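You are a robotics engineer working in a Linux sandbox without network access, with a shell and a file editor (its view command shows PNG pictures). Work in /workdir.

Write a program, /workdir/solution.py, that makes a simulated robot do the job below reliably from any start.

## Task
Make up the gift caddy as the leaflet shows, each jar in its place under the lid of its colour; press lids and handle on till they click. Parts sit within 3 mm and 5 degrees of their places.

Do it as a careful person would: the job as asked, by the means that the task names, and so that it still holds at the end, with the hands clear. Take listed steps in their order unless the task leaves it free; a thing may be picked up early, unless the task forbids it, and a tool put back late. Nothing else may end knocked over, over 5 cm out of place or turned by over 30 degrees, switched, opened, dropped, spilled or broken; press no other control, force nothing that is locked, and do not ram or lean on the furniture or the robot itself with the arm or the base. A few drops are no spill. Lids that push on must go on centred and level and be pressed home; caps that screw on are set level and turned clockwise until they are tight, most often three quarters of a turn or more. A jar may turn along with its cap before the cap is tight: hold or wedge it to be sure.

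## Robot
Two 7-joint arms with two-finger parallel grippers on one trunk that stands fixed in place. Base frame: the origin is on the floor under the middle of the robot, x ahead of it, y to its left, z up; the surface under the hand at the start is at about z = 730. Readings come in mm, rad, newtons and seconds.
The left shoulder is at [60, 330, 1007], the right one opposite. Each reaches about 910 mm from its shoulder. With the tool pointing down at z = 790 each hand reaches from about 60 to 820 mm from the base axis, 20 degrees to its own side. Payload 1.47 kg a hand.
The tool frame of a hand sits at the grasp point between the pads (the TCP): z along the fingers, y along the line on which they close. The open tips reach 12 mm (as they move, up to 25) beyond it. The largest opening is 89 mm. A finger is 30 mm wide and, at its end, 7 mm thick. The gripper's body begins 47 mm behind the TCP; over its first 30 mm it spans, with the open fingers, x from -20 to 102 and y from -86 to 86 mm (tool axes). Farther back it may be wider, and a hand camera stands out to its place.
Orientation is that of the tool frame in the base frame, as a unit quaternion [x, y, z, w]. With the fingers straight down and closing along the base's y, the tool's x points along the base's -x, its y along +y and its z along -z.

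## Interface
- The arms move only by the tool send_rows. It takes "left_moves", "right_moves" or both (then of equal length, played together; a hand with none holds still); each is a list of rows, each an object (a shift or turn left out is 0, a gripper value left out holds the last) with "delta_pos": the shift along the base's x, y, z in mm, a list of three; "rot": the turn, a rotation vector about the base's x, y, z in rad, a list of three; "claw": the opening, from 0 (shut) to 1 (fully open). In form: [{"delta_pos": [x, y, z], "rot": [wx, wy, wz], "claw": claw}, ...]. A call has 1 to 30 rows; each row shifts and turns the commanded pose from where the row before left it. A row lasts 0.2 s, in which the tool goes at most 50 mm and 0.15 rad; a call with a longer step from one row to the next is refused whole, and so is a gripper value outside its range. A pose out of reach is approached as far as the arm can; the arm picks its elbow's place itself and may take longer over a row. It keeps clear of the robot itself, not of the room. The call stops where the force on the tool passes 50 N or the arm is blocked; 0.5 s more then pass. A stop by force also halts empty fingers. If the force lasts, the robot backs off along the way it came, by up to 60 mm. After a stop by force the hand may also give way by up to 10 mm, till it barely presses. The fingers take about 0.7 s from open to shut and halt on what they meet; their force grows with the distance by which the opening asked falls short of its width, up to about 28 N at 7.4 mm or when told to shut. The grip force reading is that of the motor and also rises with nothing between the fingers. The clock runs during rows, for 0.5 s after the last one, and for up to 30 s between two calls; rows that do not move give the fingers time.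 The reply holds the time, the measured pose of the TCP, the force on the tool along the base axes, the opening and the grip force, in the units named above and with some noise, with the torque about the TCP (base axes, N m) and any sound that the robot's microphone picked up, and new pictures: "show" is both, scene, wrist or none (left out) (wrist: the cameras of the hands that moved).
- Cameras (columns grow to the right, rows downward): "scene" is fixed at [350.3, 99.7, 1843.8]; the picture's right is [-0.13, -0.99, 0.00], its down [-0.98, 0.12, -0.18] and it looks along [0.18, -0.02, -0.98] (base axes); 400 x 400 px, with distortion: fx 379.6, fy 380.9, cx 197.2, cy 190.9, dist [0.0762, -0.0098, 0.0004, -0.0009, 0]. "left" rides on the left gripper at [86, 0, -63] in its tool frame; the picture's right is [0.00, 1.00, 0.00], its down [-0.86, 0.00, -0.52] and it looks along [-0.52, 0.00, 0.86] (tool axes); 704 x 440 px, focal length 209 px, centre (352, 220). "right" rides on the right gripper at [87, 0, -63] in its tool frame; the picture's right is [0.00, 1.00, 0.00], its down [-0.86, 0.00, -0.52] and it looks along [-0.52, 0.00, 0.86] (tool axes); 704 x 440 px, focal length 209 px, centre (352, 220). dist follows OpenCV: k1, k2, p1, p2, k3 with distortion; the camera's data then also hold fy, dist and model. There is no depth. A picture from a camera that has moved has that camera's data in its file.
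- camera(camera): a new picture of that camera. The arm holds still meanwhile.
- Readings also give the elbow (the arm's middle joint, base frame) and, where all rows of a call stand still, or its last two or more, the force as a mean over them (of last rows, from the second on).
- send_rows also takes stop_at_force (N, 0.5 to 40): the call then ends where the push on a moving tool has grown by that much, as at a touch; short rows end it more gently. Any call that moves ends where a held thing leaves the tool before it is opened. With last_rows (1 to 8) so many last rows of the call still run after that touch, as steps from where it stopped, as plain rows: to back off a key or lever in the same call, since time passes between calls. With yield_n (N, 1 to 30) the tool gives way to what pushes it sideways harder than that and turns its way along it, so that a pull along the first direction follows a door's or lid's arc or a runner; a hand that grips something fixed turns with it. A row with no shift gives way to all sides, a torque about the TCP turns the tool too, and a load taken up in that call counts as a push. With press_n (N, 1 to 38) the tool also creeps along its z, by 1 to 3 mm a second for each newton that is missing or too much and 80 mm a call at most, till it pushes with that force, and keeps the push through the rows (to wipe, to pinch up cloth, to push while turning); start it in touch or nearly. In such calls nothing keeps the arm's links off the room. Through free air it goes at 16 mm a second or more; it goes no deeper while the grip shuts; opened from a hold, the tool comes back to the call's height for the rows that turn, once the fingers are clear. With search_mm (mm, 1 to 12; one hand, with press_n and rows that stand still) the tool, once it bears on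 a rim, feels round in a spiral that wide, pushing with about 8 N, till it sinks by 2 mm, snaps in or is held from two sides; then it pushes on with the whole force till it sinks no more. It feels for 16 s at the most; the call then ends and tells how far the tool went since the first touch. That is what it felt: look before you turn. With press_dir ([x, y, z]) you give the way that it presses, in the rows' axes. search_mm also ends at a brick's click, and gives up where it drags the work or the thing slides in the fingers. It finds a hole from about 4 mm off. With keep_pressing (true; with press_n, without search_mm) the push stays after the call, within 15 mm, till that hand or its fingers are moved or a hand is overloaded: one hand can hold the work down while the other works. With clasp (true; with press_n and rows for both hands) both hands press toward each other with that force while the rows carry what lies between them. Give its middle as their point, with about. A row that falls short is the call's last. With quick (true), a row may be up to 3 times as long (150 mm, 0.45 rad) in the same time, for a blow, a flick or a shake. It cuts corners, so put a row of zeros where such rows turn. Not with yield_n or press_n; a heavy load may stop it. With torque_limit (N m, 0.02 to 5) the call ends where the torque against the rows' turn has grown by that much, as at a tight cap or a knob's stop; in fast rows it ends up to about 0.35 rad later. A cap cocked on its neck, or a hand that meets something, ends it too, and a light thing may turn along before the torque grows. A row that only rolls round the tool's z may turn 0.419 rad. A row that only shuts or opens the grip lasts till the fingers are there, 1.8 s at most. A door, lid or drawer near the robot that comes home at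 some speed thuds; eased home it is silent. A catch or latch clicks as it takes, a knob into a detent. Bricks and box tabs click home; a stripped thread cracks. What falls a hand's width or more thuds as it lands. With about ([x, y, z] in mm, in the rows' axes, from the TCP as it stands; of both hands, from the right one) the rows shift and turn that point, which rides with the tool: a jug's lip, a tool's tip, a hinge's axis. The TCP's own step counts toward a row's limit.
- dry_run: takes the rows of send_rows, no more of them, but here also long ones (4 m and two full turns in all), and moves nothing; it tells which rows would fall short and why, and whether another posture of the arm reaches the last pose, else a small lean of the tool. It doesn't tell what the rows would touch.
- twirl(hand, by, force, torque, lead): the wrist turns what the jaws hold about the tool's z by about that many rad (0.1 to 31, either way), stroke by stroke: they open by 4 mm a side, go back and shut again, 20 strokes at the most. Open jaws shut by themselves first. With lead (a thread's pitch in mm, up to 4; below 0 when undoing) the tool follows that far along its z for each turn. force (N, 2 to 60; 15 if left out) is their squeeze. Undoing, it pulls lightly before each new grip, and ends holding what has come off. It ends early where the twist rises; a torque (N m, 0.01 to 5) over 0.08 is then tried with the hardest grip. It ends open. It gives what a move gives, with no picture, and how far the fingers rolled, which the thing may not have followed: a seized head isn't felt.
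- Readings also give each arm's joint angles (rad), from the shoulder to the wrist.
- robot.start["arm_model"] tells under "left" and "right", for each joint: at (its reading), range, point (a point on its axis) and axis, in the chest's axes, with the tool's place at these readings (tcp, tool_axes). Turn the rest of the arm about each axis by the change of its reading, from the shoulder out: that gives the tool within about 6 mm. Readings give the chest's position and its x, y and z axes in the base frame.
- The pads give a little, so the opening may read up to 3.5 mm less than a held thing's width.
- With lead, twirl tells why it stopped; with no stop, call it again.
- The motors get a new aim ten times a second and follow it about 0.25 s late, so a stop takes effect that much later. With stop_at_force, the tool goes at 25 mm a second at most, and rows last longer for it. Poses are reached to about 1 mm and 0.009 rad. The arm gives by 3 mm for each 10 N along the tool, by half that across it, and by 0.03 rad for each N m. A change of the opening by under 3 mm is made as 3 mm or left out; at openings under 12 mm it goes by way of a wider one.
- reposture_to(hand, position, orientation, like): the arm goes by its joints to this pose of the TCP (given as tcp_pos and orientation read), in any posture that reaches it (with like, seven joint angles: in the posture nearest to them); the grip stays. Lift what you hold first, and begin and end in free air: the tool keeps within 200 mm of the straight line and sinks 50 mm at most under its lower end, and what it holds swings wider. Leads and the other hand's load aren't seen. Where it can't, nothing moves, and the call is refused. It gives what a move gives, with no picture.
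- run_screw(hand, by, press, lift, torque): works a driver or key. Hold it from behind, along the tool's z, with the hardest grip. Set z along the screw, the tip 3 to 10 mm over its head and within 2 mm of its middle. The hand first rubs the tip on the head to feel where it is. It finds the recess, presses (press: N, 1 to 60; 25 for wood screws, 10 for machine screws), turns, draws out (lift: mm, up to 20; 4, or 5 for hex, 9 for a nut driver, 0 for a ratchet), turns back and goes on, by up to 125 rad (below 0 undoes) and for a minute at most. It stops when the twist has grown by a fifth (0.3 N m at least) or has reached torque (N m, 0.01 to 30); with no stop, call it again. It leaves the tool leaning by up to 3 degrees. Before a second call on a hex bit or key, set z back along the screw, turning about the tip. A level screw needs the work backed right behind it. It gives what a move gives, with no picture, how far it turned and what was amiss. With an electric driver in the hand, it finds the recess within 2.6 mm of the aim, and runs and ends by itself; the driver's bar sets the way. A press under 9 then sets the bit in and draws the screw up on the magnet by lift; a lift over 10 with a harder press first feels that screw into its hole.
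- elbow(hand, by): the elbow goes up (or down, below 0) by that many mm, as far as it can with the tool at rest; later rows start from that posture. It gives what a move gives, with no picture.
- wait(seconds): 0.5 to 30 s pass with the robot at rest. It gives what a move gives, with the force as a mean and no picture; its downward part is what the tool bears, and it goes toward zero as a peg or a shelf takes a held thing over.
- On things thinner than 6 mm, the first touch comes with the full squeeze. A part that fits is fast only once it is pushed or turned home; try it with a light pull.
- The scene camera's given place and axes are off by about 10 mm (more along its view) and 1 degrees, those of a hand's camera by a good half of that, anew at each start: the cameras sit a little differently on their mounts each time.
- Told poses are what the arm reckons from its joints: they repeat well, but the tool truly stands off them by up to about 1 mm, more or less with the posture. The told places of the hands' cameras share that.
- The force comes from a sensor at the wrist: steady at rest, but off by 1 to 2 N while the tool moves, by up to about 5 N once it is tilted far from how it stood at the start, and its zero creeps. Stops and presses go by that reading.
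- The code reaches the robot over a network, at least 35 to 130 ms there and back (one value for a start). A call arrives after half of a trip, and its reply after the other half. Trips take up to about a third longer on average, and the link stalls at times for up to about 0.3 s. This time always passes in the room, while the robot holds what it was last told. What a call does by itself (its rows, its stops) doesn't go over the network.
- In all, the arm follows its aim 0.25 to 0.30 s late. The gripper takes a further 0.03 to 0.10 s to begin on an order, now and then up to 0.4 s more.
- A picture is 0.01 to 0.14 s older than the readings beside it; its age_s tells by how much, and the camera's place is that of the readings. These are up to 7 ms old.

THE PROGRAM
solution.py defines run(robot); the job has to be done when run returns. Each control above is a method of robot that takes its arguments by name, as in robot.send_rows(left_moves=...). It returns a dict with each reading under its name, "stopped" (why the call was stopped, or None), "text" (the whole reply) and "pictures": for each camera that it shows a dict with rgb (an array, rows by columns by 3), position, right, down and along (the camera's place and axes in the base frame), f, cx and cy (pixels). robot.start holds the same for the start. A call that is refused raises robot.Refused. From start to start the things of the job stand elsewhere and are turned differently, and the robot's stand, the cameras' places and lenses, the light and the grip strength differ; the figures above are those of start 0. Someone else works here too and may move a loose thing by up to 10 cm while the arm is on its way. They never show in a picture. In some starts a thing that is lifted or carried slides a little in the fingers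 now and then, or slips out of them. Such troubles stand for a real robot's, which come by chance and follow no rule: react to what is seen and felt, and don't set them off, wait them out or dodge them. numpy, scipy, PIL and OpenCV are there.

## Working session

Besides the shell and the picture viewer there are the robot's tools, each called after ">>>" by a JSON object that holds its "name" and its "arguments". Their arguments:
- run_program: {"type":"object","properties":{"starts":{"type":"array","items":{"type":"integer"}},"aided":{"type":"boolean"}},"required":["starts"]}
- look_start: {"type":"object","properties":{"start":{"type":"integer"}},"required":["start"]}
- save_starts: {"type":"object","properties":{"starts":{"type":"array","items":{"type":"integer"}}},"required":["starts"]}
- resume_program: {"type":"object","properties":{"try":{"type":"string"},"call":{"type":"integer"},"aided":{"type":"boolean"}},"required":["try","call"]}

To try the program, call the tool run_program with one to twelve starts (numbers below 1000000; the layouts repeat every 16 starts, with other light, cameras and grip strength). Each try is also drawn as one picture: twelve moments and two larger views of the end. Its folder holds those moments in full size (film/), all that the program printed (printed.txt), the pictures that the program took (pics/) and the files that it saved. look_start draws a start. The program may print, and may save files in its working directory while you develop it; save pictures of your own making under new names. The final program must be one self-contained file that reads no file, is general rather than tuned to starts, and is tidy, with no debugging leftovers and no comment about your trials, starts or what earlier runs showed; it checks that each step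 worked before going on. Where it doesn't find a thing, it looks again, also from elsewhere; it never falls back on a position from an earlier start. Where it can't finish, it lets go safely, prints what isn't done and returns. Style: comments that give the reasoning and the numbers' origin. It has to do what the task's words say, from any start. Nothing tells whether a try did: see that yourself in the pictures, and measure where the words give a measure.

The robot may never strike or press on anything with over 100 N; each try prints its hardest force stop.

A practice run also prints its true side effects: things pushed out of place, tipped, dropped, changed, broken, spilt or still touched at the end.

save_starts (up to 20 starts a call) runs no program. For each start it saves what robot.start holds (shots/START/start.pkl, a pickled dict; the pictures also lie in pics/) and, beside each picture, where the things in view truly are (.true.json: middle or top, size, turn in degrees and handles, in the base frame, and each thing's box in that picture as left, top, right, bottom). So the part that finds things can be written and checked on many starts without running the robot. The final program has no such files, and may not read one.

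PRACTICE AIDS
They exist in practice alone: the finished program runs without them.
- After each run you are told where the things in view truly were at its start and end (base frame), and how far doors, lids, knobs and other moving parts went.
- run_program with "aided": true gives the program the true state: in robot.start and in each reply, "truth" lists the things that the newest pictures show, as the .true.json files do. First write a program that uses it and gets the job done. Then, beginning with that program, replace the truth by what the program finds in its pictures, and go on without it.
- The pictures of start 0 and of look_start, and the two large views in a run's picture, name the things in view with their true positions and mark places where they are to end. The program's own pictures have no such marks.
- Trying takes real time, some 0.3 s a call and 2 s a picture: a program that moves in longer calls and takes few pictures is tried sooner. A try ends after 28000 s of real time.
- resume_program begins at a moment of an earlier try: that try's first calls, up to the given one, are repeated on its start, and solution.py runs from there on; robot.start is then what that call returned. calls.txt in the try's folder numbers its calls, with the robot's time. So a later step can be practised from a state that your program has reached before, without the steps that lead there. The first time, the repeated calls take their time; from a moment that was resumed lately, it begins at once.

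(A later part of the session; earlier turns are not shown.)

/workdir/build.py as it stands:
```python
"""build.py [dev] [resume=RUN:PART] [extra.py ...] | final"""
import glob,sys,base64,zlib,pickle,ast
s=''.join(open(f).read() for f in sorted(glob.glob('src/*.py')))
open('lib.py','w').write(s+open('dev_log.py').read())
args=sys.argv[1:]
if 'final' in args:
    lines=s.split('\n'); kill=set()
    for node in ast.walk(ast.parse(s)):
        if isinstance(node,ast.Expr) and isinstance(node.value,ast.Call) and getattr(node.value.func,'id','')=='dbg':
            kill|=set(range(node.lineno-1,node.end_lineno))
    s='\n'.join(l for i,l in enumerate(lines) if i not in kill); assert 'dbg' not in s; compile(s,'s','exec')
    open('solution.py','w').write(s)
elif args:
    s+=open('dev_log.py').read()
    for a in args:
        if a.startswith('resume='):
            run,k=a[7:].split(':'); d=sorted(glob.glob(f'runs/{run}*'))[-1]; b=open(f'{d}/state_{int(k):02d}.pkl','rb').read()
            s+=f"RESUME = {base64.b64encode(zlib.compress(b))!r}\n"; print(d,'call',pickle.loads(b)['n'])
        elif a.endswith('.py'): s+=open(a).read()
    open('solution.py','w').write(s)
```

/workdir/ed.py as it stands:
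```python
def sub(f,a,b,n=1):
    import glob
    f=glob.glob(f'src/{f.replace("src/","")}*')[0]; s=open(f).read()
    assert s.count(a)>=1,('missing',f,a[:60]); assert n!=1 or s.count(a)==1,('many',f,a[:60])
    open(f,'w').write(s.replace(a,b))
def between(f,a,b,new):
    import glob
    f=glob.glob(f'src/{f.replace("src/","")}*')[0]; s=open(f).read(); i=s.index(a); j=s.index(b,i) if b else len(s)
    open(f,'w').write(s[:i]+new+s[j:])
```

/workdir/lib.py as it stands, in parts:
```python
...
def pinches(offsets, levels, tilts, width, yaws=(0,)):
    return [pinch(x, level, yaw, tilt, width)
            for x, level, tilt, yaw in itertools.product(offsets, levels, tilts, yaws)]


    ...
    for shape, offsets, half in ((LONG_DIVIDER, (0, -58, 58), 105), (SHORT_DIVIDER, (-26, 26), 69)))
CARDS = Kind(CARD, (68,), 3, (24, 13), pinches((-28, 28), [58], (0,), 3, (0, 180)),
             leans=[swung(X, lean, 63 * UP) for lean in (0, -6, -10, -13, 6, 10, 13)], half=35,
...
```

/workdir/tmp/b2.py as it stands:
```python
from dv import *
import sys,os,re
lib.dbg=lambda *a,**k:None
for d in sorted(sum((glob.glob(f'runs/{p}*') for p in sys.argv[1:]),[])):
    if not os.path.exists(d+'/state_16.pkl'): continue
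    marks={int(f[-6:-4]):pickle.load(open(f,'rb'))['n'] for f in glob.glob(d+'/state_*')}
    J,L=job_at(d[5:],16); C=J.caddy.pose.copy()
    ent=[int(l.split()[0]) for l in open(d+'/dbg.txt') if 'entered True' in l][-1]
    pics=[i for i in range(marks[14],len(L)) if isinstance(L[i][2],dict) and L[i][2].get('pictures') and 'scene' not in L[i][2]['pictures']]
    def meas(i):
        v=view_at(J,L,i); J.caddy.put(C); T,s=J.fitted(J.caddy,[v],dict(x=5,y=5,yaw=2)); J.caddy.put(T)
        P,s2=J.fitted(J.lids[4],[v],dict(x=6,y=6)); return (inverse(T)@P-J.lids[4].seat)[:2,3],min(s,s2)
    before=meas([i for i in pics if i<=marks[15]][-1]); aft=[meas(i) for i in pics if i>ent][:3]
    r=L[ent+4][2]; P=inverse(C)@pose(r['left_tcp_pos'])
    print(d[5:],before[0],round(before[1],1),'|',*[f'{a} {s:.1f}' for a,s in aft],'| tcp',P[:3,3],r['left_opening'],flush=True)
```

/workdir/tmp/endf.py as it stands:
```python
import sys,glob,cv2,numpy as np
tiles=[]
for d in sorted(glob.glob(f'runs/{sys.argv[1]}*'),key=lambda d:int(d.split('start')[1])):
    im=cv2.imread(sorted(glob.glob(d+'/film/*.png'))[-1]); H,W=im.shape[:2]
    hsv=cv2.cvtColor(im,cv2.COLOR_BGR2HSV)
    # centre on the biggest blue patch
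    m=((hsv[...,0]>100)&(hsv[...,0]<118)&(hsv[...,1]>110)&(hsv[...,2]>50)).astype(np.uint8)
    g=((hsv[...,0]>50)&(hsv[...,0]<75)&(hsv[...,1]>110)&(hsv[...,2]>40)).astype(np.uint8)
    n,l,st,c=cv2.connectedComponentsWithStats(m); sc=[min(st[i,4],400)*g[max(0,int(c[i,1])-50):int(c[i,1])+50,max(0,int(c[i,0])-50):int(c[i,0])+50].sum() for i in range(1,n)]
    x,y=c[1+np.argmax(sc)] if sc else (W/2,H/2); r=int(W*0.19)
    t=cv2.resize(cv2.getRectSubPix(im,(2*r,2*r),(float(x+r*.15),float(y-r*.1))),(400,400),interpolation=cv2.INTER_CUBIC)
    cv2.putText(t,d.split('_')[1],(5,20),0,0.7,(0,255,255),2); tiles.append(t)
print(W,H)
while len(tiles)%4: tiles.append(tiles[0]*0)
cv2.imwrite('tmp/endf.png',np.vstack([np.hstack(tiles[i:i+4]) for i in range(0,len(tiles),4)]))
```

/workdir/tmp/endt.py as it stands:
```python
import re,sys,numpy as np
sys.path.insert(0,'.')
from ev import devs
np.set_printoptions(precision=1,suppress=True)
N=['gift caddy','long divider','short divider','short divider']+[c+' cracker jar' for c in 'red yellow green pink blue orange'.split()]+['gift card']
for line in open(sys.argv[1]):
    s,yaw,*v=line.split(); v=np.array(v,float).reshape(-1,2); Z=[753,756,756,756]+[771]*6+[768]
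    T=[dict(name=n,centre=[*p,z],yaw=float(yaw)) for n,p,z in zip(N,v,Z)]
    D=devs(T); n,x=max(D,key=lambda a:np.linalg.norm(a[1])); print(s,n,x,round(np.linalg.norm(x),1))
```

```bash
cd /workdir && export PYTHONPATH=.:$PYTHONPATH; for r in 060_start148 061_start158 061_start160; do echo == $r; n=$(grep -n "doesn't go into its slot" runs/$r/dbg.txt | head -1 | cut -d: -f1); sed -n "$((n-11)),$((n+9))p" runs/$r/dbg.txt | cut -c1-150; done
```

```text
== 060_start148
 72   163   fit first short divider: 0.66 [ 0.3  0.3  0.3] [ 0.4  0.3  0. ]
 72   163 second short divider: right cost 16.0 tilt 12 x -27 yaw 90 -> -0 [ 0.5  0.4  0.1  2.   0.3  0.7 -1.2]
 78   174   fit second short divider: 0.85 [ 1.  -0.1  0. ] [ 0.   0.  -0.3]
 80   178   gripped 4.0 [-0.1  0.   0.4] [ 0.5 -0.2  0.2]
 86   191   in hand 2 0.67 0.67  [-1.4 -0.   0.3]
 86   191   held
 86   191   fit caddy: 0.85 [ 0.2  0.3  0. ] [ 0.  0.  0.]
 88   197   entered True [ 2.6 -0.  38.8] [ 0.2 -0.2  0.1]
 89   198   flush [-1.5 -0.3 39.5] [ 2.4 -0.6  0.7] False
 90   202   level [-0.9 -0.1 33.1] [ 0.1 -0.1  0. ] False
 91   204   lowered [-0.5  0.3 17. ] [ 0.2 -0.1  0. ] True
 91   204 TROUBLE the second short divider doesn't go into its slot
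 96   211   in hand 2 0.72 0.72  [-0.2  0.  -0.3]
 96   211   held
 96   211   fit caddy: 0.72 [-1.4 -0.2  0. ] [ 0.   0.  -0.5]
 98   217   entered True [ 3.  -0.5 38.6] [ 0.  -0.2  0.1]
 99   218   flush [-1.8 -0.5 39.1] [ 2.3  0.   0.4] False
100   222   level [-0.7  0.4 33. ] [-0.1 -0.3  0.1] False
101   225   lowered [ 0.5  0.4  0.2] [-2.8 -1.2  4.5] False
105   230   fit caddy: 0.75 [-1.2  0.1  0. ] [ 0.   0.  -0.1]
105   230   fit second short divider: 0.82 [ 1.   0.3  0.6] [-0.3  0.  -0. ]
== 061_start158
 53   118   fit long divider: 0.89 [ 0.6 -0.2 -0.7] [-0.1  0.2  0. ]
 53   118 first short divider: left cost 13.8 tilt 0 x -26 yaw -90 -> -15 [ 0.4  0.4  0.   1.9 -0.   0.8 -1.1]
 59   129   fit first short divider: 0.92 [ 0.1 -0.4  0. ] [ 0.  0.  0.]
 61   133   gripped 4.2 [ 0.   0.  -0.3] [ 0.   0.  -0.2]
 67   145   in hand 2 0.81 0.81  [ 0.3 -0.1  0.7]
 67   145   held
 67   145   fit caddy: 0.74 [ 0.1 -0.7  0. ] [ 0.  0.  0.]
 69   150   entered True [ 2.2 -0.  39.2] [ 0.   0.2  0.1]
 70   151   flush [-1.1 -0.2 39.8] [ 2.5 -0.9  1.2] False
 71   155   level [-0.5  0.2 32.6] [-0.6  0.1  0.3] False
 72   157   lowered [-1.3  0.1 15.5] [-0.3 -0.1 -0.3] True
 72   157 TROUBLE the first short divider doesn't go into its slot
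 77   163   in hand 2 0.79 0.78  [-0.2  0.1  0.5]
 77   163   held
 77   163   fit caddy: 0.71 [-2.4 -0.2  0. ] [ 0.   0.   0.1]
 79   169   entered True [  2.7   0.2  38.6] [-0.2 -0.2 -0.1]
 80   170   flush [-2.1  0.3 40. ] [ 2.  -0.7  0.4] False
 81   174   level [-1.1  0.1 32.2] [ 0.   0.4  0.2] False
 82   177   lowered [-0.  -0.6  0.9] [ 0.2  0.6  2.3] False
 86   181   fit caddy: 0.72 [-1.5  0.3  0. ] [ 0.   0.   0.3]
 86   181   fit first short divider: 0.82 [ 1.3 -0.2  0.6] [ 0.5  0.1  0. ]
== 061_start160
 75   182   fit first short divider: 0.78 [ 0.4  0.   0. ] [ 0.7  0.4 -0. ]
 75   182 second short divider: left cost 15.7 tilt 0 x -26 yaw -90 -> 1 [ 0.5  0.3 -0.   2.1  0.   0.7 -1.1]
 79   191   fit second short divider: 0.85 [-0.5 -0.1  0. ] [ 0.  0. -0.]
 81   195   gripped 4.1 [-0.1 -0.   0. ] [ 0.1  0.2 -0.5]
 86   207   in hand 2 0.68 0.68  [-0.6 -0.  -3. ]
 86   207   held
 86   207   fit caddy: 0.68 [-0.1 -0.5  0. ] [ 0.  0.  0.]
 88   213   entered True [  2.2   0.3  38.6] [-0.4  0.5  0. ]
 89   215   flush [-1.6 -0.1 39.4] [ 2.3  1.2  1. ] False
 90   219   level [-0.8  0.1 32.1] [-0.2 -0.4  0.1] False
 91   221   lowered [-0.3 -0.2 15.1] [-0.7  0.3 -0.8] True
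 91   221 TROUBLE the second short divider doesn't go into its slot
 96   228   in hand 2 0.71 0.69  [ 0.5  0.   0.9]
 96   228   held
 96   228   fit caddy: 0.76 [-1.5 -0.3  0. ] [ 0.  0. -0.]
 98   234   entered True [  1.7   0.2  38.7] [-0.5  0.1 -0.3]
 99   235   flush [-1.   0.5 39.9] [ 2.5  0.6  1.1] False
100   239   level [-0.5 -1.2 33. ] [-0.2  0.4  1.5] False
101   240   lowered [-0.8 -1.4 32.3] [-0.4 -0.2  1.5] True
101   240 TROUBLE the second short divider doesn't go into its slot
106   247   in hand 2 0.71 0.7  [-0.5 -0.  -0.9]
```

```bash
cd /workdir && export PYTHONPATH=.:$PYTHONPATH && cat > tmp/e7.py <<'E'
from ed import *
sub('65','pinches((-28, 28), [58]','pinches((-32, 32), [58]')
E
python tmp/e7.py && python build.py dev
```

```text
(no output)
```

>>> {"name": "run_program", "arguments": {"starts": [155,156,161,162,163,164,165,166,167,168,169,170]}}

```text
start 155: the program ran to its end; ended at 736 s after 384 calls; force stops 0; side effects: none; picture: runs/063_start155/film.png
truly, at the start (base frame, mm): gift caddy middle [725.0, 120.0, 753.0], turned -80.0 degrees; long divider middle [590.0, 130.0, 754.0], turned -90.0 degrees; short divider middle [510.0, 130.0, 754.0], turned -90.0 degrees; short divider middle [550.0, 130.0, 754.0], turned -90.0 degrees; red cracker jar middle [553.0, 287.0, 765.0], turned 68.0 degrees; yellow cracker jar middle [423.0, 244.0, 765.0], turned 3.0 degrees; green cracker jar middle [787.0, 517.0, 765.0], turned 150.0 degrees; pink cracker jar middle [604.0, 466.0, 765.0], turned 106.0 degrees; blue cracker jar middle [563.0, 382.0, 765.0], turned -111.0 degrees; orange cracker jar middle [382.0, 350.0, 765.0], turned -29.0 degrees; gift card middle [810.0, 375.0, 768.0], turned -90.0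 degrees; red jar lid middle [561.0, -161.0, 737.0], turned -93.0 degrees; yellow jar lid middle [564.0, -70.0, 737.0], turned 153.0 degrees; green jar lid middle [378.0, -108.0, 737.0], turned -171.0 degrees; pink jar lid middle [419.0, 106.0, 737.0], turned 166.0 degrees; blue jar lid middle [843.0, -92.0, 737.0], turned 175.0 degrees
truly, at the end (base frame, mm): gift caddy middle [709.0, 125.0, 753.0], turned -98.0 degrees; long divider middle [713.0, 124.0, 756.0], turned -98.0 degrees; short divider middle [709.0, 89.0, 756.0], turned -8.0 degrees; short divider middle [718.0, 159.0, 756.0], turned -8.0 degrees; red cracker jar middle [758.0, 192.0, 771.0], turned 67.0 degrees; yellow cracker jar middle [749.0, 120.0, 771.0], turned -28.0 degrees; green cracker jar middle [739.0, 47.0, 771.0], turned 150.0 degrees; pink cracker jar middle [688.0, 201.0, 771.0], turned 76.0 degrees; blue cracker jar middle [677.0, 129.0, 771.0], turned -171.0 degrees; orange cracker jar middle [668.0, 60.0, 771.0], turned -75.0 degrees; gift card middle [635.0, 135.0, 768.0], turned -98.0 degrees; red jar lid middle [758.0, 192.0, 803.0], turned -80.0 degrees; yellow jar lid middle [749.0, 120.0, 803.0], turned 153.0 degrees; green jar lid middle [739.0, 47.0, 803.0], turned -172.0 degrees; pink jar lid middle [688.0, 201.0, 803.0], turned 153.0 degrees; blue jar lid middle [677.0, 129.0, 803.0], turned -155.0 degrees
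384 t736 cpu 72

start 156: the program ran to its end; ended at 695 s after 357 calls; force stops 0; side effects: none; picture: runs/063_start156/film.png
truly, at the start (base frame, mm): gift caddy middle [733.0, 85.0, 753.0], turned -96.0 degrees; long divider middle [590.0, 80.0, 754.0], turned -90.0 degrees; short divider middle [510.0, 80.0, 754.0], turned -90.0 degrees; short divider middle [550.0, 80.0, 754.0], turned -90.0 degrees; red cracker jar middle [712.0, 303.0, 765.0], turned -167.0 degrees; yellow cracker jar middle [450.0, 312.0, 765.0], turned -145.0 degrees; green cracker jar middle [784.0, 411.0, 765.0], turned 126.0 degrees; pink cracker jar middle [530.0, 210.0, 765.0], turned 67.0 degrees; blue cracker jar middle [574.0, 298.0, 765.0], turned -85.0 degrees; orange cracker jar middle [621.0, 405.0, 765.0], turned -119.0 degrees; gift card middle [810.0, 325.0, 768.0], turned -90.0 degrees; red jar lid middle [372.0, 31.0, 737.0], turned 52.0 degrees; yellow jar lid middle [737.0, -133.0, 737.0], turned 112.0 degrees; green jar lid middle [563.0, -89.0, 737.0], turned -108.0 degrees; pink jar lid middle [433.0, -116.0, 737.0], turned -53.0 degrees; blue jar lid middle [645.0, -146.0, 737.0], turned -91.0 degrees
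truly, at the end (base frame, mm): gift caddy middle [731.0, 88.0, 753.0], turned -96.0 degrees; long divider middle [735.0, 88.0, 756.0], turned -96.0 degrees; short divider middle [732.0, 52.0, 756.0], turned -6.0 degrees; short divider middle [739.0, 123.0, 756.0], turned -6.0 degrees; red cracker jar middle [779.0, 156.0, 771.0], turned 179.0 degrees; yellow cracker jar middle [772.0, 84.0, 771.0], turned 169.0 degrees; green cracker jar middle [765.0, 12.0, 771.0], turned 97.0 degrees; pink cracker jar middle [707.0, 162.0, 771.0], turned 67.0 degrees; blue cracker jar middle [699.0, 92.0, 771.0], turned -131.0 degrees; orange cracker jar middle [692.0, 20.0, 771.0], turned -164.0 degrees; gift card middle [655.0, 96.0, 768.0], turned -96.0 degrees; red jar lid middle [779.0, 156.0, 803.0], turned 83.0 degrees; yellow jar lid middle [772.0, 84.0, 803.0], turned 127.0 degrees; green jar lid middle [765.0, 12.0, 803.0], turned -108.0 degrees; pink jar lid middle [707.0, 162.0, 803.0], turned -53.0 degrees; blue jar lid middle [699.0, 92.0, 803.0], turned -93.0 degrees
357 t695 cpu 55

start 161: the program ran to its end; ended at 960 s after 469 calls; force stops 0; side effects: none; picture: runs/063_start161/film.png
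truly, at the start (base frame, mm): gift caddy middle [732.0, 98.0, 753.0], turned -100.0 degrees; long divider middle [590.0, 80.0, 754.0], turned -90.0 degrees; short divider middle [510.0, 80.0, 754.0], turned -90.0 degrees; short divider middle [550.0, 80.0, 754.0], turned -90.0 degrees; red cracker jar middle [879.0, 427.0, 765.0], turned 43.0 degrees; yellow cracker jar middle [732.0, 437.0, 765.0], turned -165.0 degrees; green cracker jar middle [565.0, 259.0, 765.0], turned -34.0 degrees; pink cracker jar middle [427.0, 251.0, 765.0], turned 176.0 degrees; blue cracker jar middle [623.0, 368.0, 765.0], turned 138.0 degrees; orange cracker jar middle [523.0, 385.0, 765.0], turned -31.0 degrees; gift card middle [810.0, 325.0, 768.0], turned -90.0 degrees; red jar lid middle [464.0, -176.0, 737.0], turned -158.0 degrees; yellow jar lid middle [583.0, -216.0, 737.0], turned 41.0 degrees; green jar lid middle [423.0, 170.0, 737.0], turned -13.0 degrees; pink jar lid middle [442.0, 78.0, 737.0], turned -85.0 degrees; blue jar lid middle [622.0, -111.0, 737.0], turned 149.0 degrees
truly, at the end (base frame, mm): gift caddy middle [729.0, 100.0, 753.0], turned -100.0 degrees; long divider middle [732.0, 99.0, 756.0], turned -100.0 degrees; short divider middle [727.0, 64.0, 756.0], turned -9.0 degrees; short divider middle [739.0, 135.0, 756.0], turned -10.0 degrees; red cracker jar middle [780.0, 164.0, 771.0], turned 16.0 degrees; yellow cracker jar middle [768.0, 95.0, 771.0], turned 149.0 degrees; green cracker jar middle [757.0, 23.0, 771.0], turned -48.0 degrees; pink cracker jar middle [707.0, 178.0, 771.0], turned 176.0 degrees; blue cracker jar middle [696.0, 107.0, 771.0], turned 169.0 degrees; orange cracker jar middle [683.0, 36.0, 771.0], turned -90.0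 degrees; gift card middle [655.0, 113.0, 768.0], turned -100.0 degrees; red jar lid middle [780.0, 164.0, 803.0], turned -129.0 degrees; yellow jar lid middle [768.0, 95.0, 803.0], turned 41.0 degrees; green jar lid middle [757.0, 23.0, 803.0], turned -27.0 degrees; pink jar lid middle [707.0, 178.0, 803.0], turned -69.0 degrees; blue jar lid middle [696.0, 107.0, 803.0], turned 149.0 degrees
Trying again: the green lid slipped out of the fingers.
Trying again: the handle slipped out of the fingers.
Trying again: the handle slipped out of the fingers.
469 t960 cpu 131

start 162: the program ran to its end; ended at 925 s after 451 calls; force stops 0; side effects: none; picture: runs/063_start162/film.png
truly, at the start (base frame, mm): gift caddy middle [728.0, 65.0, 753.0], turned 77.0 degrees; long divider middle [590.0, 30.0, 754.0], turned -90.0 degrees; short divider middle [510.0, 30.0, 754.0], turned -90.0 degrees; short divider middle [550.0, 30.0, 754.0], turned -90.0 degrees; red cracker jar middle [443.0, 281.0, 765.0], turned 153.0 degrees; yellow cracker jar middle [681.0, 279.0, 765.0], turned 38.0 degrees; green cracker jar middle [388.0, 385.0, 765.0], turned 70.0 degrees; pink cracker jar middle [383.0, 114.0, 765.0], turned 168.0 degrees; blue cracker jar middle [567.0, 217.0, 765.0], turned 82.0 degrees; orange cracker jar middle [567.0, 388.0, 765.0], turned 28.0 degrees; gift card middle [810.0, 275.0, 768.0], turned -90.0 degrees; red jar lid middle [620.0, -411.0, 737.0], turned -90.0 degrees; yellow jar lid middle [348.0, -103.0, 737.0], turned -143.0 degrees; green jar lid middle [724.0, -396.0, 737.0], turned -96.0 degrees; pink jar lid middle [840.0, -275.0, 737.0], turned -7.0 degrees; blue jar lid middle [801.0, -164.0, 737.0], turned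 121.0 degrees
truly, at the end (base frame, mm): gift caddy middle [703.0, 70.0, 753.0], turned -98.0 degrees; long divider middle [707.0, 70.0, 756.0], turned -98.0 degrees; short divider middle [702.0, 34.0, 756.0], turned -8.0 degrees; short divider middle [712.0, 105.0, 756.0], turned 171.0 degrees; red cracker jar middle [753.0, 135.0, 771.0], turned 153.0 degrees; yellow cracker jar middle [743.0, 65.0, 771.0], turned 9.0 degrees; green cracker jar middle [734.0, -5.0, 771.0], turned 69.0 degrees; pink cracker jar middle [681.0, 147.0, 771.0], turned -177.0 degrees; blue cracker jar middle [673.0, 76.0, 771.0], turned 35.0 degrees; orange cracker jar middle [661.0, 3.0, 771.0], turned -33.0 degrees; gift card middle [629.0, 82.0, 768.0], turned -98.0 degrees; red jar lid middle [753.0, 135.0, 803.0], turned 29.0 degrees; yellow jar lid middle [743.0, 65.0, 803.0], turned -139.0 degrees; green jar lid middle [734.0, -5.0, 803.0], turned 39.0 degrees; pink jar lid middle [681.0, 147.0, 803.0], turned 72.0 degrees; blue jar lid middle [673.0, 76.0, 803.0], turned 133.0 degrees
Trying again: the first short divider slipped out of the fingers.
451 t925 cpu 107

start 163: the program ran to its end; ended at 738 s after 378 calls; force stops 0; side effects: none; picture: runs/063_start163/film.png
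truly, at the start (base frame, mm): gift caddy middle [713.0, 96.0, 753.0], turned -91.0 degrees; long divider middle [590.0, 80.0, 754.0], turned -90.0 degrees; short divider middle [510.0, 80.0, 754.0], turned -90.0 degrees; short divider middle [550.0, 80.0, 754.0], turned -90.0 degrees; red cracker jar middle [891.0, 326.0, 765.0], turned 104.0 degrees; yellow cracker jar middle [447.0, 117.0, 765.0], turned -30.0 degrees; green cracker jar middle [578.0, 252.0, 765.0], turned -165.0 degrees; pink cracker jar middle [475.0, 241.0, 765.0], turned -175.0 degrees; blue cracker jar middle [713.0, 400.0, 765.0], turned -92.0 degrees; orange cracker jar middle [486.0, 381.0, 765.0], turned -46.0 degrees; gift card middle [810.0, 325.0, 768.0], turned -90.0 degrees; red jar lid middle [353.0, -148.0, 737.0], turned 5.0 degrees; yellow jar lid middle [455.0, -99.0, 737.0], turned -161.0 degrees; green jar lid middle [428.0, 24.0, 737.0], turned -127.0 degrees; pink jar lid middle [640.0, -353.0, 737.0], turned -21.0 degrees; blue jar lid middle [614.0, -119.0, 737.0], turned -86.0 degrees
truly, at the end (base frame, mm): gift caddy middle [710.0, 99.0, 753.0], turned -91.0 degrees; long divider middle [715.0, 98.0, 756.0], turned -91.0 degrees; short divider middle [714.0, 62.0, 756.0], turned 179.0 degrees; short divider middle [716.0, 135.0, 756.0], turned -2.0 degrees; red cracker jar middle [753.0, 171.0, 771.0], turned 89.0 degrees; yellow cracker jar middle [750.0, 97.0, 771.0], turned -46.0 degrees; green cracker jar middle [749.0, 26.0, 771.0], turned 165.0 degrees; pink cracker jar middle [680.0, 171.0, 771.0], turned -175.0 degrees; blue cracker jar middle [679.0, 100.0, 771.0], turned -137.0 degrees; orange cracker jar middle [677.0, 27.0, 771.0], turned -93.0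 degrees; gift card middle [635.0, 100.0, 768.0], turned -91.0 degrees; red jar lid middle [753.0, 171.0, 803.0], turned 21.0 degrees; yellow jar lid middle [750.0, 97.0, 803.0], turned -161.0 degrees; green jar lid middle [749.0, 26.0, 803.0], turned -126.0 degrees; pink jar lid middle [680.0, 171.0, 803.0], turned 100.0 degrees; blue jar lid middle [679.0, 100.0, 803.0], turned -87.0 degrees
378 t738 cpu 76

start 164: the program ran to its end; ended at 769 s after 392 calls; force stops 0; side effects: none; picture: runs/063_start164/film.png
truly, at the start (base frame, mm): gift caddy middle [720.0, 28.0, 753.0], turned -90.0 degrees; long divider middle [590.0, 30.0, 754.0], turned -90.0 degrees; short divider middle [510.0, 30.0, 754.0], turned -90.0 degrees; short divider middle [550.0, 30.0, 754.0], turned -90.0 degrees; red cracker jar middle [747.0, 245.0, 765.0], turned 90.0 degrees; yellow cracker jar middle [650.0, 224.0, 765.0], turned -166.0 degrees; green cracker jar middle [694.0, 361.0, 765.0], turned 23.0 degrees; pink cracker jar middle [420.0, 126.0, 765.0], turned -140.0 degrees; blue cracker jar middle [603.0, 333.0, 765.0], turned 117.0 degrees; orange cracker jar middle [457.0, 234.0, 765.0], turned 142.0 degrees; gift card middle [810.0, 275.0, 768.0], turned -90.0 degrees; red jar lid middle [429.0, 14.0, 737.0], turned 160.0 degrees; yellow jar lid middle [760.0, -206.0, 737.0], turned -22.0 degrees; green jar lid middle [516.0, -142.0, 737.0], turned -119.0 degrees; pink jar lid middle [341.0, -133.0, 737.0], turned -175.0 degrees; blue jar lid middle [672.0, -172.0, 737.0], turned 78.0 degrees
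truly, at the end (base frame, mm): gift caddy middle [715.0, 33.0, 753.0], turned -91.0 degrees; long divider middle [719.0, 33.0, 756.0], turned -91.0 degrees; short divider middle [718.0, -3.0, 756.0], turned 179.0 degrees; short divider middle [720.0, 69.0, 756.0], turned -1.0 degrees; red cracker jar middle [756.0, 104.0, 771.0], turned 90.0 degrees; yellow cracker jar middle [756.0, 34.0, 771.0], turned 164.0 degrees; green cracker jar middle [755.0, -39.0, 771.0], turned -22.0 degrees; pink cracker jar middle [685.0, 106.0, 771.0], turned -141.0 degrees; blue cracker jar middle [683.0, 34.0, 771.0], turned 71.0 degrees; orange cracker jar middle [682.0, -38.0, 771.0], turned 143.0 degrees; gift card middle [640.0, 35.0, 768.0], turned -90.0 degrees; red jar lid middle [756.0, 104.0, 803.0], turned 160.0 degrees; yellow jar lid middle [756.0, 34.0, 803.0], turned 7.0 degrees; green jar lid middle [755.0, -39.0, 803.0], turned -105.0 degrees; pink jar lid middle [685.0, 106.0, 803.0], turned -160.0 degrees; blue jar lid middle [683.0, 34.0, 803.0], turned 107.0 degrees
Trying again: the second short divider doesn't go into its slot.
Trying again: the orange jar has been moved.
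392 t769 cpu 67

start 165: the program ran to its end; ended at 737 s after 389 calls; force stops 0; side effects: none; picture: runs/063_start165/film.png
truly, at the start (base frame, mm): gift caddy middle [716.0, 76.0, 753.0], turned -89.0 degrees; long divider middle [590.0, 80.0, 754.0], turned -90.0 degrees; short divider middle [510.0, 80.0, 754.0], turned -90.0 degrees; short divider middle [550.0, 80.0, 754.0], turned -90.0 degrees; red cracker jar middle [858.0, 431.0, 765.0], turned -74.0 degrees; yellow cracker jar middle [725.0, 421.0, 765.0], turned -144.0 degrees; green cracker jar middle [386.0, 355.0, 765.0], turned -164.0 degrees; pink cracker jar middle [629.0, 298.0, 765.0], turned -15.0 degrees; blue cracker jar middle [539.0, 262.0, 765.0], turned 118.0 degrees; orange cracker jar middle [520.0, 437.0, 765.0], turned -63.0 degrees; gift card middle [810.0, 325.0, 768.0], turned -90.0 degrees; red jar lid middle [408.0, -163.0, 737.0], turned -160.0 degrees; yellow jar lid middle [433.0, 27.0, 737.0], turned 90.0 degrees; green jar lid middle [694.0, -107.0, 737.0], turned 178.0 degrees; pink jar lid middle [592.0, -122.0, 737.0], turned -103.0 degrees; blue jar lid middle [874.0, -142.0, 737.0], turned 26.0 degrees
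truly, at the end (base frame, mm): gift caddy middle [714.0, 79.0, 753.0], turned -89.0 degrees; long divider middle [718.0, 79.0, 756.0], turned -89.0 degrees; short divider middle [719.0, 43.0, 756.0], turned 1.0 degrees; short divider middle [718.0, 114.0, 756.0], turned 0.0 degrees; red cracker jar middle [753.0, 152.0, 771.0], turned -104.0 degrees; yellow cracker jar middle [754.0, 79.0, 771.0], turned -160.0 degrees; green cracker jar middle [756.0, 8.0, 771.0], turned -149.0 degrees; pink cracker jar middle [681.0, 150.0, 771.0], turned -32.0 degrees; blue cracker jar middle [683.0, 78.0, 771.0], turned 88.0 degrees; orange cracker jar middle [683.0, 7.0, 771.0], turned -125.0 degrees; gift card middle [639.0, 78.0, 768.0], turned -89.0 degrees; red jar lid middle [753.0, 152.0, 803.0], turned -160.0 degrees; yellow jar lid middle [754.0, 79.0, 803.0], turned 90.0 degrees; green jar lid middle [756.0, 8.0, 803.0], turned -167.0 degrees; pink jar lid middle [681.0, 150.0, 803.0], turned -75.0 degrees; blue jar lid middle [683.0, 78.0, 803.0], turned 71.0 degrees
389 t737 cpu 59

start 166: the program ran to its end; ended at 694 s after 360 calls; force stops 0; side effects: none; picture: runs/063_start166/film.png
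truly, at the start (base frame, mm): gift caddy middle [735.0, 73.0, 753.0], turned -101.0 degrees; long divider middle [590.0, 80.0, 754.0], turned -90.0 degrees; short divider middle [510.0, 80.0, 754.0], turned -90.0 degrees; short divider middle [550.0, 80.0, 754.0], turned -90.0 degrees; red cracker jar middle [744.0, 431.0, 765.0], turned 136.0 degrees; yellow cracker jar middle [444.0, 419.0, 765.0], turned -30.0 degrees; green cracker jar middle [928.0, 368.0, 765.0], turned -70.0 degrees; pink cracker jar middle [446.0, 277.0, 765.0], turned 62.0 degrees; blue cracker jar middle [685.0, 289.0, 765.0], turned -120.0 degrees; orange cracker jar middle [538.0, 451.0, 765.0], turned -163.0 degrees; gift card middle [810.0, 325.0, 768.0], turned -90.0 degrees; red jar lid middle [723.0, -157.0, 737.0], turned 45.0 degrees; yellow jar lid middle [359.0, -149.0, 737.0], turned -102.0 degrees; green jar lid middle [381.0, 89.0, 737.0], turned -79.0 degrees; pink jar lid middle [499.0, -214.0, 737.0], turned 156.0 degrees; blue jar lid middle [593.0, -172.0, 737.0], turned 49.0 degrees
truly, at the end (base frame, mm): gift caddy middle [731.0, 72.0, 753.0], turned -102.0 degrees; long divider middle [735.0, 71.0, 756.0], turned -102.0 degrees; short divider middle [728.0, 36.0, 756.0], turned -11.0 degrees; short divider middle [743.0, 106.0, 756.0], turned -12.0 degrees; red cracker jar middle [785.0, 133.0, 771.0], turned 106.0 degrees; yellow cracker jar middle [770.0, 64.0, 771.0], turned -75.0 degrees; green cracker jar middle [757.0, -6.0, 771.0], turned -71.0 degrees; pink cracker jar middle [715.0, 148.0, 771.0], turned 62.0 degrees; blue cracker jar middle [700.0, 78.0, 771.0], turned 179.0 degrees; orange cracker jar middle [685.0, 6.0, 771.0], turned 122.0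 degrees; gift card middle [658.0, 87.0, 768.0], turned -102.0 degrees; red jar lid middle [785.0, 133.0, 803.0], turned 46.0 degrees; yellow jar lid middle [770.0, 64.0, 803.0], turned -102.0 degrees; green jar lid middle [757.0, -6.0, 803.0], turned -95.0 degrees; pink jar lid middle [715.0, 148.0, 803.0], turned 139.0 degrees; blue jar lid middle [700.0, 78.0, 803.0], turned 34.0 degrees
360 t694 cpu 56

start 167: the program ran to its end; ended at 790 s after 411 calls; force stops 0; side effects: none; picture: runs/063_start167/film.png
truly, at the start (base frame, mm): gift caddy middle [700.0, 83.0, 753.0], turned -96.0 degrees; long divider middle [590.0, 80.0, 754.0], turned -90.0 degrees; short divider middle [510.0, 80.0, 754.0], turned -90.0 degrees; short divider middle [550.0, 80.0, 754.0], turned -90.0 degrees; red cracker jar middle [864.0, 458.0, 765.0], turned 160.0 degrees; yellow cracker jar middle [541.0, 260.0, 765.0], turned -174.0 degrees; green cracker jar middle [680.0, 339.0, 765.0], turned -125.0 degrees; pink cracker jar middle [400.0, 126.0, 765.0], turned 169.0 degrees; blue cracker jar middle [571.0, 351.0, 765.0], turned -151.0 degrees; orange cracker jar middle [454.0, 290.0, 765.0], turned 171.0 degrees; gift card middle [810.0, 325.0, 768.0], turned -90.0 degrees; red jar lid middle [399.0, -79.0, 737.0], turned -95.0 degrees; yellow jar lid middle [457.0, -198.0, 737.0], turned 22.0 degrees; green jar lid middle [505.0, -98.0, 737.0], turned 51.0 degrees; pink jar lid middle [806.0, -129.0, 737.0], turned 115.0 degrees; blue jar lid middle [716.0, -106.0, 737.0], turned -94.0 degrees
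truly, at the end (base frame, mm): gift caddy middle [695.0, 86.0, 753.0], turned -96.0 degrees; long divider middle [699.0, 85.0, 756.0], turned -96.0 degrees; short divider middle [696.0, 49.0, 756.0], turned -6.0 degrees; short divider middle [704.0, 121.0, 756.0], turned -6.0 degrees; red cracker jar middle [742.0, 153.0, 771.0], turned 129.0 degrees; yellow cracker jar middle [735.0, 80.0, 771.0], turned 156.0 degrees; green cracker jar middle [729.0, 13.0, 771.0], turned -170.0 degrees; pink cracker jar middle [671.0, 162.0, 771.0], turned -175.0 degrees; blue cracker jar middle [665.0, 91.0, 771.0], turned 164.0 degrees; orange cracker jar middle [656.0, 17.0, 771.0], turned 140.0 degrees; gift card middle [621.0, 92.0, 768.0], turned -96.0 degrees; red jar lid middle [742.0, 153.0, 803.0], turned -66.0 degrees; yellow jar lid middle [735.0, 80.0, 803.0], turned 22.0 degrees; green jar lid middle [729.0, 13.0, 803.0], turned 69.0 degrees; pink jar lid middle [671.0, 162.0, 803.0], turned 145.0 degrees; blue jar lid middle [665.0, 91.0, 803.0], turned -89.0 degrees
411 t790 cpu 91

start 168: the program ran to its end; ended at 902 s after 440 calls; force stops 0; side effects: none; picture: runs/063_start168/film.png
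truly, at the start (base frame, mm): gift caddy middle [734.0, 100.0, 753.0], turned -92.0 degrees; long divider middle [590.0, 80.0, 754.0], turned -90.0 degrees; short divider middle [510.0, 80.0, 754.0], turned -90.0 degrees; short divider middle [550.0, 80.0, 754.0], turned -90.0 degrees; red cracker jar middle [889.0, 402.0, 765.0], turned -137.0 degrees; yellow cracker jar middle [399.0, 158.0, 765.0], turned 164.0 degrees; green cracker jar middle [631.0, 436.0, 765.0], turned -26.0 degrees; pink cracker jar middle [572.0, 254.0, 765.0], turned 169.0 degrees; blue cracker jar middle [461.0, 344.0, 765.0], turned 160.0 degrees; orange cracker jar middle [680.0, 310.0, 765.0], turned -126.0 degrees; gift card middle [810.0, 325.0, 768.0], turned -90.0 degrees; red jar lid middle [517.0, -90.0, 737.0], turned 31.0 degrees; yellow jar lid middle [636.0, -184.0, 737.0], turned -102.0 degrees; green jar lid middle [721.0, -169.0, 737.0], turned 91.0 degrees; pink jar lid middle [395.0, 27.0, 737.0], turned -55.0 degrees; blue jar lid middle [817.0, -145.0, 737.0], turned 59.0 degrees
truly, at the end (base frame, mm): gift caddy middle [730.0, 103.0, 753.0], turned -93.0 degrees; long divider middle [734.0, 102.0, 756.0], turned -92.0 degrees; short divider middle [733.0, 67.0, 756.0], turned -2.0 degrees; short divider middle [736.0, 138.0, 756.0], turned -3.0 degrees; red cracker jar middle [773.0, 172.0, 771.0], turned -151.0 degrees; yellow cracker jar middle [770.0, 101.0, 771.0], turned 163.0 degrees; green cracker jar middle [767.0, 29.0, 771.0], turned -85.0 degrees; pink cracker jar middle [701.0, 175.0, 771.0], turned 149.0 degrees; blue cracker jar middle [698.0, 104.0, 771.0], turned 118.0 degrees; orange cracker jar middle [694.0, 33.0, 771.0], turned -171.0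 degrees; gift card middle [656.0, 106.0, 768.0], turned -92.0 degrees; red jar lid middle [773.0, 172.0, 803.0], turned 32.0 degrees; yellow jar lid middle [770.0, 101.0, 803.0], turned -101.0 degrees; green jar lid middle [767.0, 29.0, 803.0], turned 107.0 degrees; pink jar lid middle [701.0, 175.0, 803.0], turned -55.0 degrees; blue jar lid middle [698.0, 104.0, 803.0], turned 89.0 degrees
Trying again: the second short divider slipped out of the fingers.
Trying again: the pink jar has been moved.
440 t902 cpu 101

start 169: the program ran to its end; ended at 855 s after 435 calls; force stops 0; side effects: none; picture: runs/063_start169/film.png
truly, at the start (base frame, mm): gift caddy middle [737.0, 179.0, 753.0], turned -97.0 degrees; long divider middle [590.0, 180.0, 754.0], turned -90.0 degrees; short divider middle [510.0, 180.0, 754.0], turned -90.0 degrees; short divider middle [550.0, 180.0, 754.0], turned -90.0 degrees; red cracker jar middle [397.0, 261.0, 765.0], turned 0.0 degrees; yellow cracker jar middle [710.0, 534.0, 765.0], turned 124.0 degrees; green cracker jar middle [859.0, 511.0, 765.0], turned 79.0 degrees; pink cracker jar middle [577.0, 481.0, 765.0], turned 89.0 degrees; blue cracker jar middle [520.0, 363.0, 765.0], turned -21.0 degrees; orange cracker jar middle [689.0, 382.0, 765.0], turned -6.0 degrees; gift card middle [810.0, 425.0, 768.0], turned -90.0 degrees; red jar lid middle [563.0, -35.0, 737.0], turned 126.0 degrees; yellow jar lid middle [827.0, -58.0, 737.0], turned 18.0 degrees; green jar lid middle [537.0, 58.0, 737.0], turned -107.0 degrees; pink jar lid middle [370.0, 106.0, 737.0], turned 13.0 degrees; blue jar lid middle [695.0, -25.0, 737.0], turned -94.0 degrees
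truly, at the end (base frame, mm): gift caddy middle [734.0, 182.0, 753.0], turned -97.0 degrees; long divider middle [738.0, 181.0, 756.0], turned -97.0 degrees; short divider middle [734.0, 145.0, 756.0], turned -6.0 degrees; short divider middle [742.0, 216.0, 756.0], turned -7.0 degrees; red cracker jar middle [782.0, 249.0, 771.0], turned 29.0 degrees; yellow cracker jar middle [773.0, 177.0, 771.0], turned 94.0 degrees; green cracker jar middle [766.0, 105.0, 771.0], turned 78.0 degrees; pink cracker jar middle [710.0, 257.0, 771.0], turned 74.0 degrees; blue cracker jar middle [702.0, 186.0, 771.0], turned 7.0 degrees; orange cracker jar middle [693.0, 113.0, 771.0], turned -52.0 degrees; gift card middle [660.0, 190.0, 768.0], turned -97.0 degrees; red jar lid middle [782.0, 249.0, 803.0], turned 156.0 degrees; yellow jar lid middle [773.0, 177.0, 803.0], turned 79.0 degrees; green jar lid middle [766.0, 105.0, 803.0], turned -107.0 degrees; pink jar lid middle [710.0, 257.0, 803.0], turned 27.0 degrees; blue jar lid middle [702.0, 186.0, 803.0], turned -124.0 degrees
Trying again: the blue jar has been moved.
435 t855 cpu 100

start 170: the program ran to its end; ended at 700 s after 375 calls; force stops 0; side effects: none; picture: runs/063_start170/film.png
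truly, at the start (base frame, mm): gift caddy middle [716.0, 80.0, 753.0], turned -90.0 degrees; long divider middle [590.0, 80.0, 754.0], turned -90.0 degrees; short divider middle [510.0, 80.0, 754.0], turned -90.0 degrees; short divider middle [550.0, 80.0, 754.0], turned -90.0 degrees; red cracker jar middle [738.0, 269.0, 765.0], turned -142.0 degrees; yellow cracker jar middle [705.0, 433.0, 765.0], turned -54.0 degrees; green cracker jar middle [882.0, 439.0, 765.0], turned 31.0 degrees; pink cracker jar middle [548.0, 372.0, 765.0], turned 120.0 degrees; blue cracker jar middle [451.0, 433.0, 765.0], turned 26.0 degrees; orange cracker jar middle [382.0, 155.0, 765.0], turned 13.0 degrees; gift card middle [810.0, 325.0, 768.0], turned -90.0 degrees; red jar lid middle [407.0, -86.0, 737.0], turned -165.0 degrees; yellow jar lid middle [753.0, -155.0, 737.0], turned 104.0 degrees; green jar lid middle [434.0, 6.0, 737.0], turned -84.0 degrees; pink jar lid middle [655.0, -119.0, 737.0], turned -88.0 degrees; blue jar lid middle [555.0, -162.0, 737.0], turned -159.0 degrees
truly, at the end (base frame, mm): gift caddy middle [714.0, 84.0, 753.0], turned -91.0 degrees; long divider middle [718.0, 84.0, 756.0], turned -91.0 degrees; short divider middle [718.0, 48.0, 756.0], turned 0.0 degrees; short divider middle [719.0, 120.0, 756.0], turned -1.0 degrees; red cracker jar middle [754.0, 155.0, 771.0], turned -142.0 degrees; yellow cracker jar middle [754.0, 84.0, 771.0], turned -130.0 degrees; green cracker jar middle [754.0, 12.0, 771.0], turned 30.0 degrees; pink cracker jar middle [683.0, 155.0, 771.0], turned 105.0 degrees; blue cracker jar middle [683.0, 85.0, 771.0], turned -34.0 degrees; orange cracker jar middle [681.0, 12.0, 771.0], turned -3.0 degrees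; gift card middle [640.0, 85.0, 768.0], turned -91.0 degrees; red jar lid middle [754.0, 155.0, 803.0], turned -166.0 degrees; yellow jar lid middle [754.0, 84.0, 803.0], turned 133.0 degrees; green jar lid middle [754.0, 12.0, 803.0], turned -85.0 degrees; pink jar lid middle [683.0, 155.0, 803.0], turned -88.0 degrees; blue jar lid middle [683.0, 85.0, 803.0], turned -159.0 degrees
375 t700 cpu 64
```

```bash
cd /workdir && export PYTHONPATH=.:$PYTHONPATH && cp -r src old/src_063 && cat > tmp/e063.txt <<'E'
155 -98 709 125 713 124 709 89 718 159 758 192 749 120 739 47 688 201 677 129 668 60 635 135
156 -96 731 88 735 88 732 52 739 123 779 156 772 84 765 12 707 162 699 92 692 20 655 96
161 -100 729 100 732 99 727 64 739 135 780 164 768 95 757 23 707 178 696 107 683 36 655 113
162 -98 703 70 707 70 702 34 712 105 753 135 743 65 734 -5 681 147 673 76 661 3 629 82
163 -91 710 99 715 98 714 62 716 135 753 171 750 97 749 26 680 171 679 100 677 27 635 100
164 -91 715 33 719 33 718 -3 720 69 756 104 756 34 755 -39 685 106 683 34 682 -38 640 35
165 -89 714 79 718 79 719 43 718 114 753 152 754 79 756 8 681 150 683 78 683 7 639 78
166 -102 731 72 735 71 728 36 743 106 785 133 770 64 757 -6 715 148 700 78 685 6 658 87
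167 -96 695 86 699 85 696 49 704 121 742 153 735 80 729 13 671 162 665 91 656 17 621 92
168 -93 730 103 734 102 733 67 736 138 773 172 770 101 767 29 701 175 698 104 694 33 656 106
169 -97 734 182 738 181 734 145 742 216 782 249 773 177 766 105 710 257 702 186 693 113 660 190
170 -91 714 84 718 84 718 48 719 120 754 155 754 84 754 12 683 155 683 85 681 12 640 85
E
python tmp/endt.py tmp/e063.txt; python tmp/b2.py 063; python tmp/endf.py 063
```

```text
155 oraj [-0.3  2.   0. ] 2.0
156 gifc [-2.4  0.3  0. ] 2.4
161 pinj [-3.3  1.2  0. ] 3.5
162 grej [0.8 2.1 0. ] 2.3
163 redj [0.9 0.9 0. ] 1.3
164 yelj [0.5 1.7 0. ] 1.8
165 shod [ 0.1 -1.1  0. ] 1.1
166 oraj [-0.4 -1.8  0. ] 1.9
167 grej [0.5 2.8 0. ] 2.8
168 pinj [-0.7 -1.3  0. ] 1.5
169 oraj [-1.4 -1.2  0. ] 1.8
170 redj [-1.1 -0.6  0. ] 1.3
063_start155 [0.  0.1] 0.5 | [0.9 0.4] 0.7 [1.6 0. ] 0.7 [0.5 0.4] 0.7 | tcp [-79.4 -30.5  92.2] 12.9
063_start156 [0.4 0.7] 0.7 | [0.7 1.1] 0.7 [0.7 0.4] 0.8 [-0.   2.1] 0.7 | tcp [-78.7 -28.8  91.8] 12.9
063_start161 [0.7 0.3] 0.6 | [-0.8  0.4] 0.7 [0.1 1.3] 0.8 [-0.5  2.6] 0.8 | tcp [-78.1 -29.1  91.8] 12.8
063_start162 [1.2 0.5] 0.6 | [2.6 1.5] 0.5 [2.9 0.5] 0.9 [0.6 0.2] 0.0 | tcp [-78.9  32.3  92.9] 12.8
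063_start163 [0.7 0.1] 0.6 | [2.2 0.6] 0.7 [ 1.7 -0.2] 0.9 [1.4 1.7] 0.8 | tcp [-78.  -30.4  93.2] 12.7
063_start164 [0.1 1.3] 0.4 | [ 1.  -0.7] 0.5 [ 1.1 -0.3] 0.8 [0.4 1.3] 0.8 | tcp [-79.1  31.3  93. ] 12.7
063_start165 [ 0.7 -0.6] 0.6 | [ 1.6 -0.3] 0.7 [ 2.  -0.7] 0.8 [1.7 0.1] 0.8 | tcp [-78.1 -31.3  91.7] 12.9
063_start166 [-0.4 -0.7] 0.6 | [0.5 0.4] 0.7 [1.2 0. ] 0.9 [0.2 1.1] 0.7 | tcp [-78.7 -31.1  92.1] 12.8
063_start167 [0.5 3.5] 0.2 | [2.2 2.9] 0.7 [2.9 2.2] 0.7 [0.5 3.4] 0.7 | tcp [-79.3 -30.7  93.1] 12.7
063_start168 [0.1 1. ] 0.8 | [1.4 1.2] 0.6 [2.7 0.1] 0.8 [1.  1.6] 0.7 | tcp [-78.  -29.7  93.1] 12.9
063_start169 [0.  1.1] 0.7 | [0.4 0.7] 0.7 [0.3 0.8] 0.8 [-0.3  1.1] 0.6 | tcp [-78.8 -30.4  92.7] 12.8
063_start170 [-0.8  2.4] 0.5 | [2.5 2.2] 0.7 [3.6 1.4] 0.7 [1.4 1.9] 0.8 | tcp [-78.3 -30.   91.9] 12.9
640 400
```

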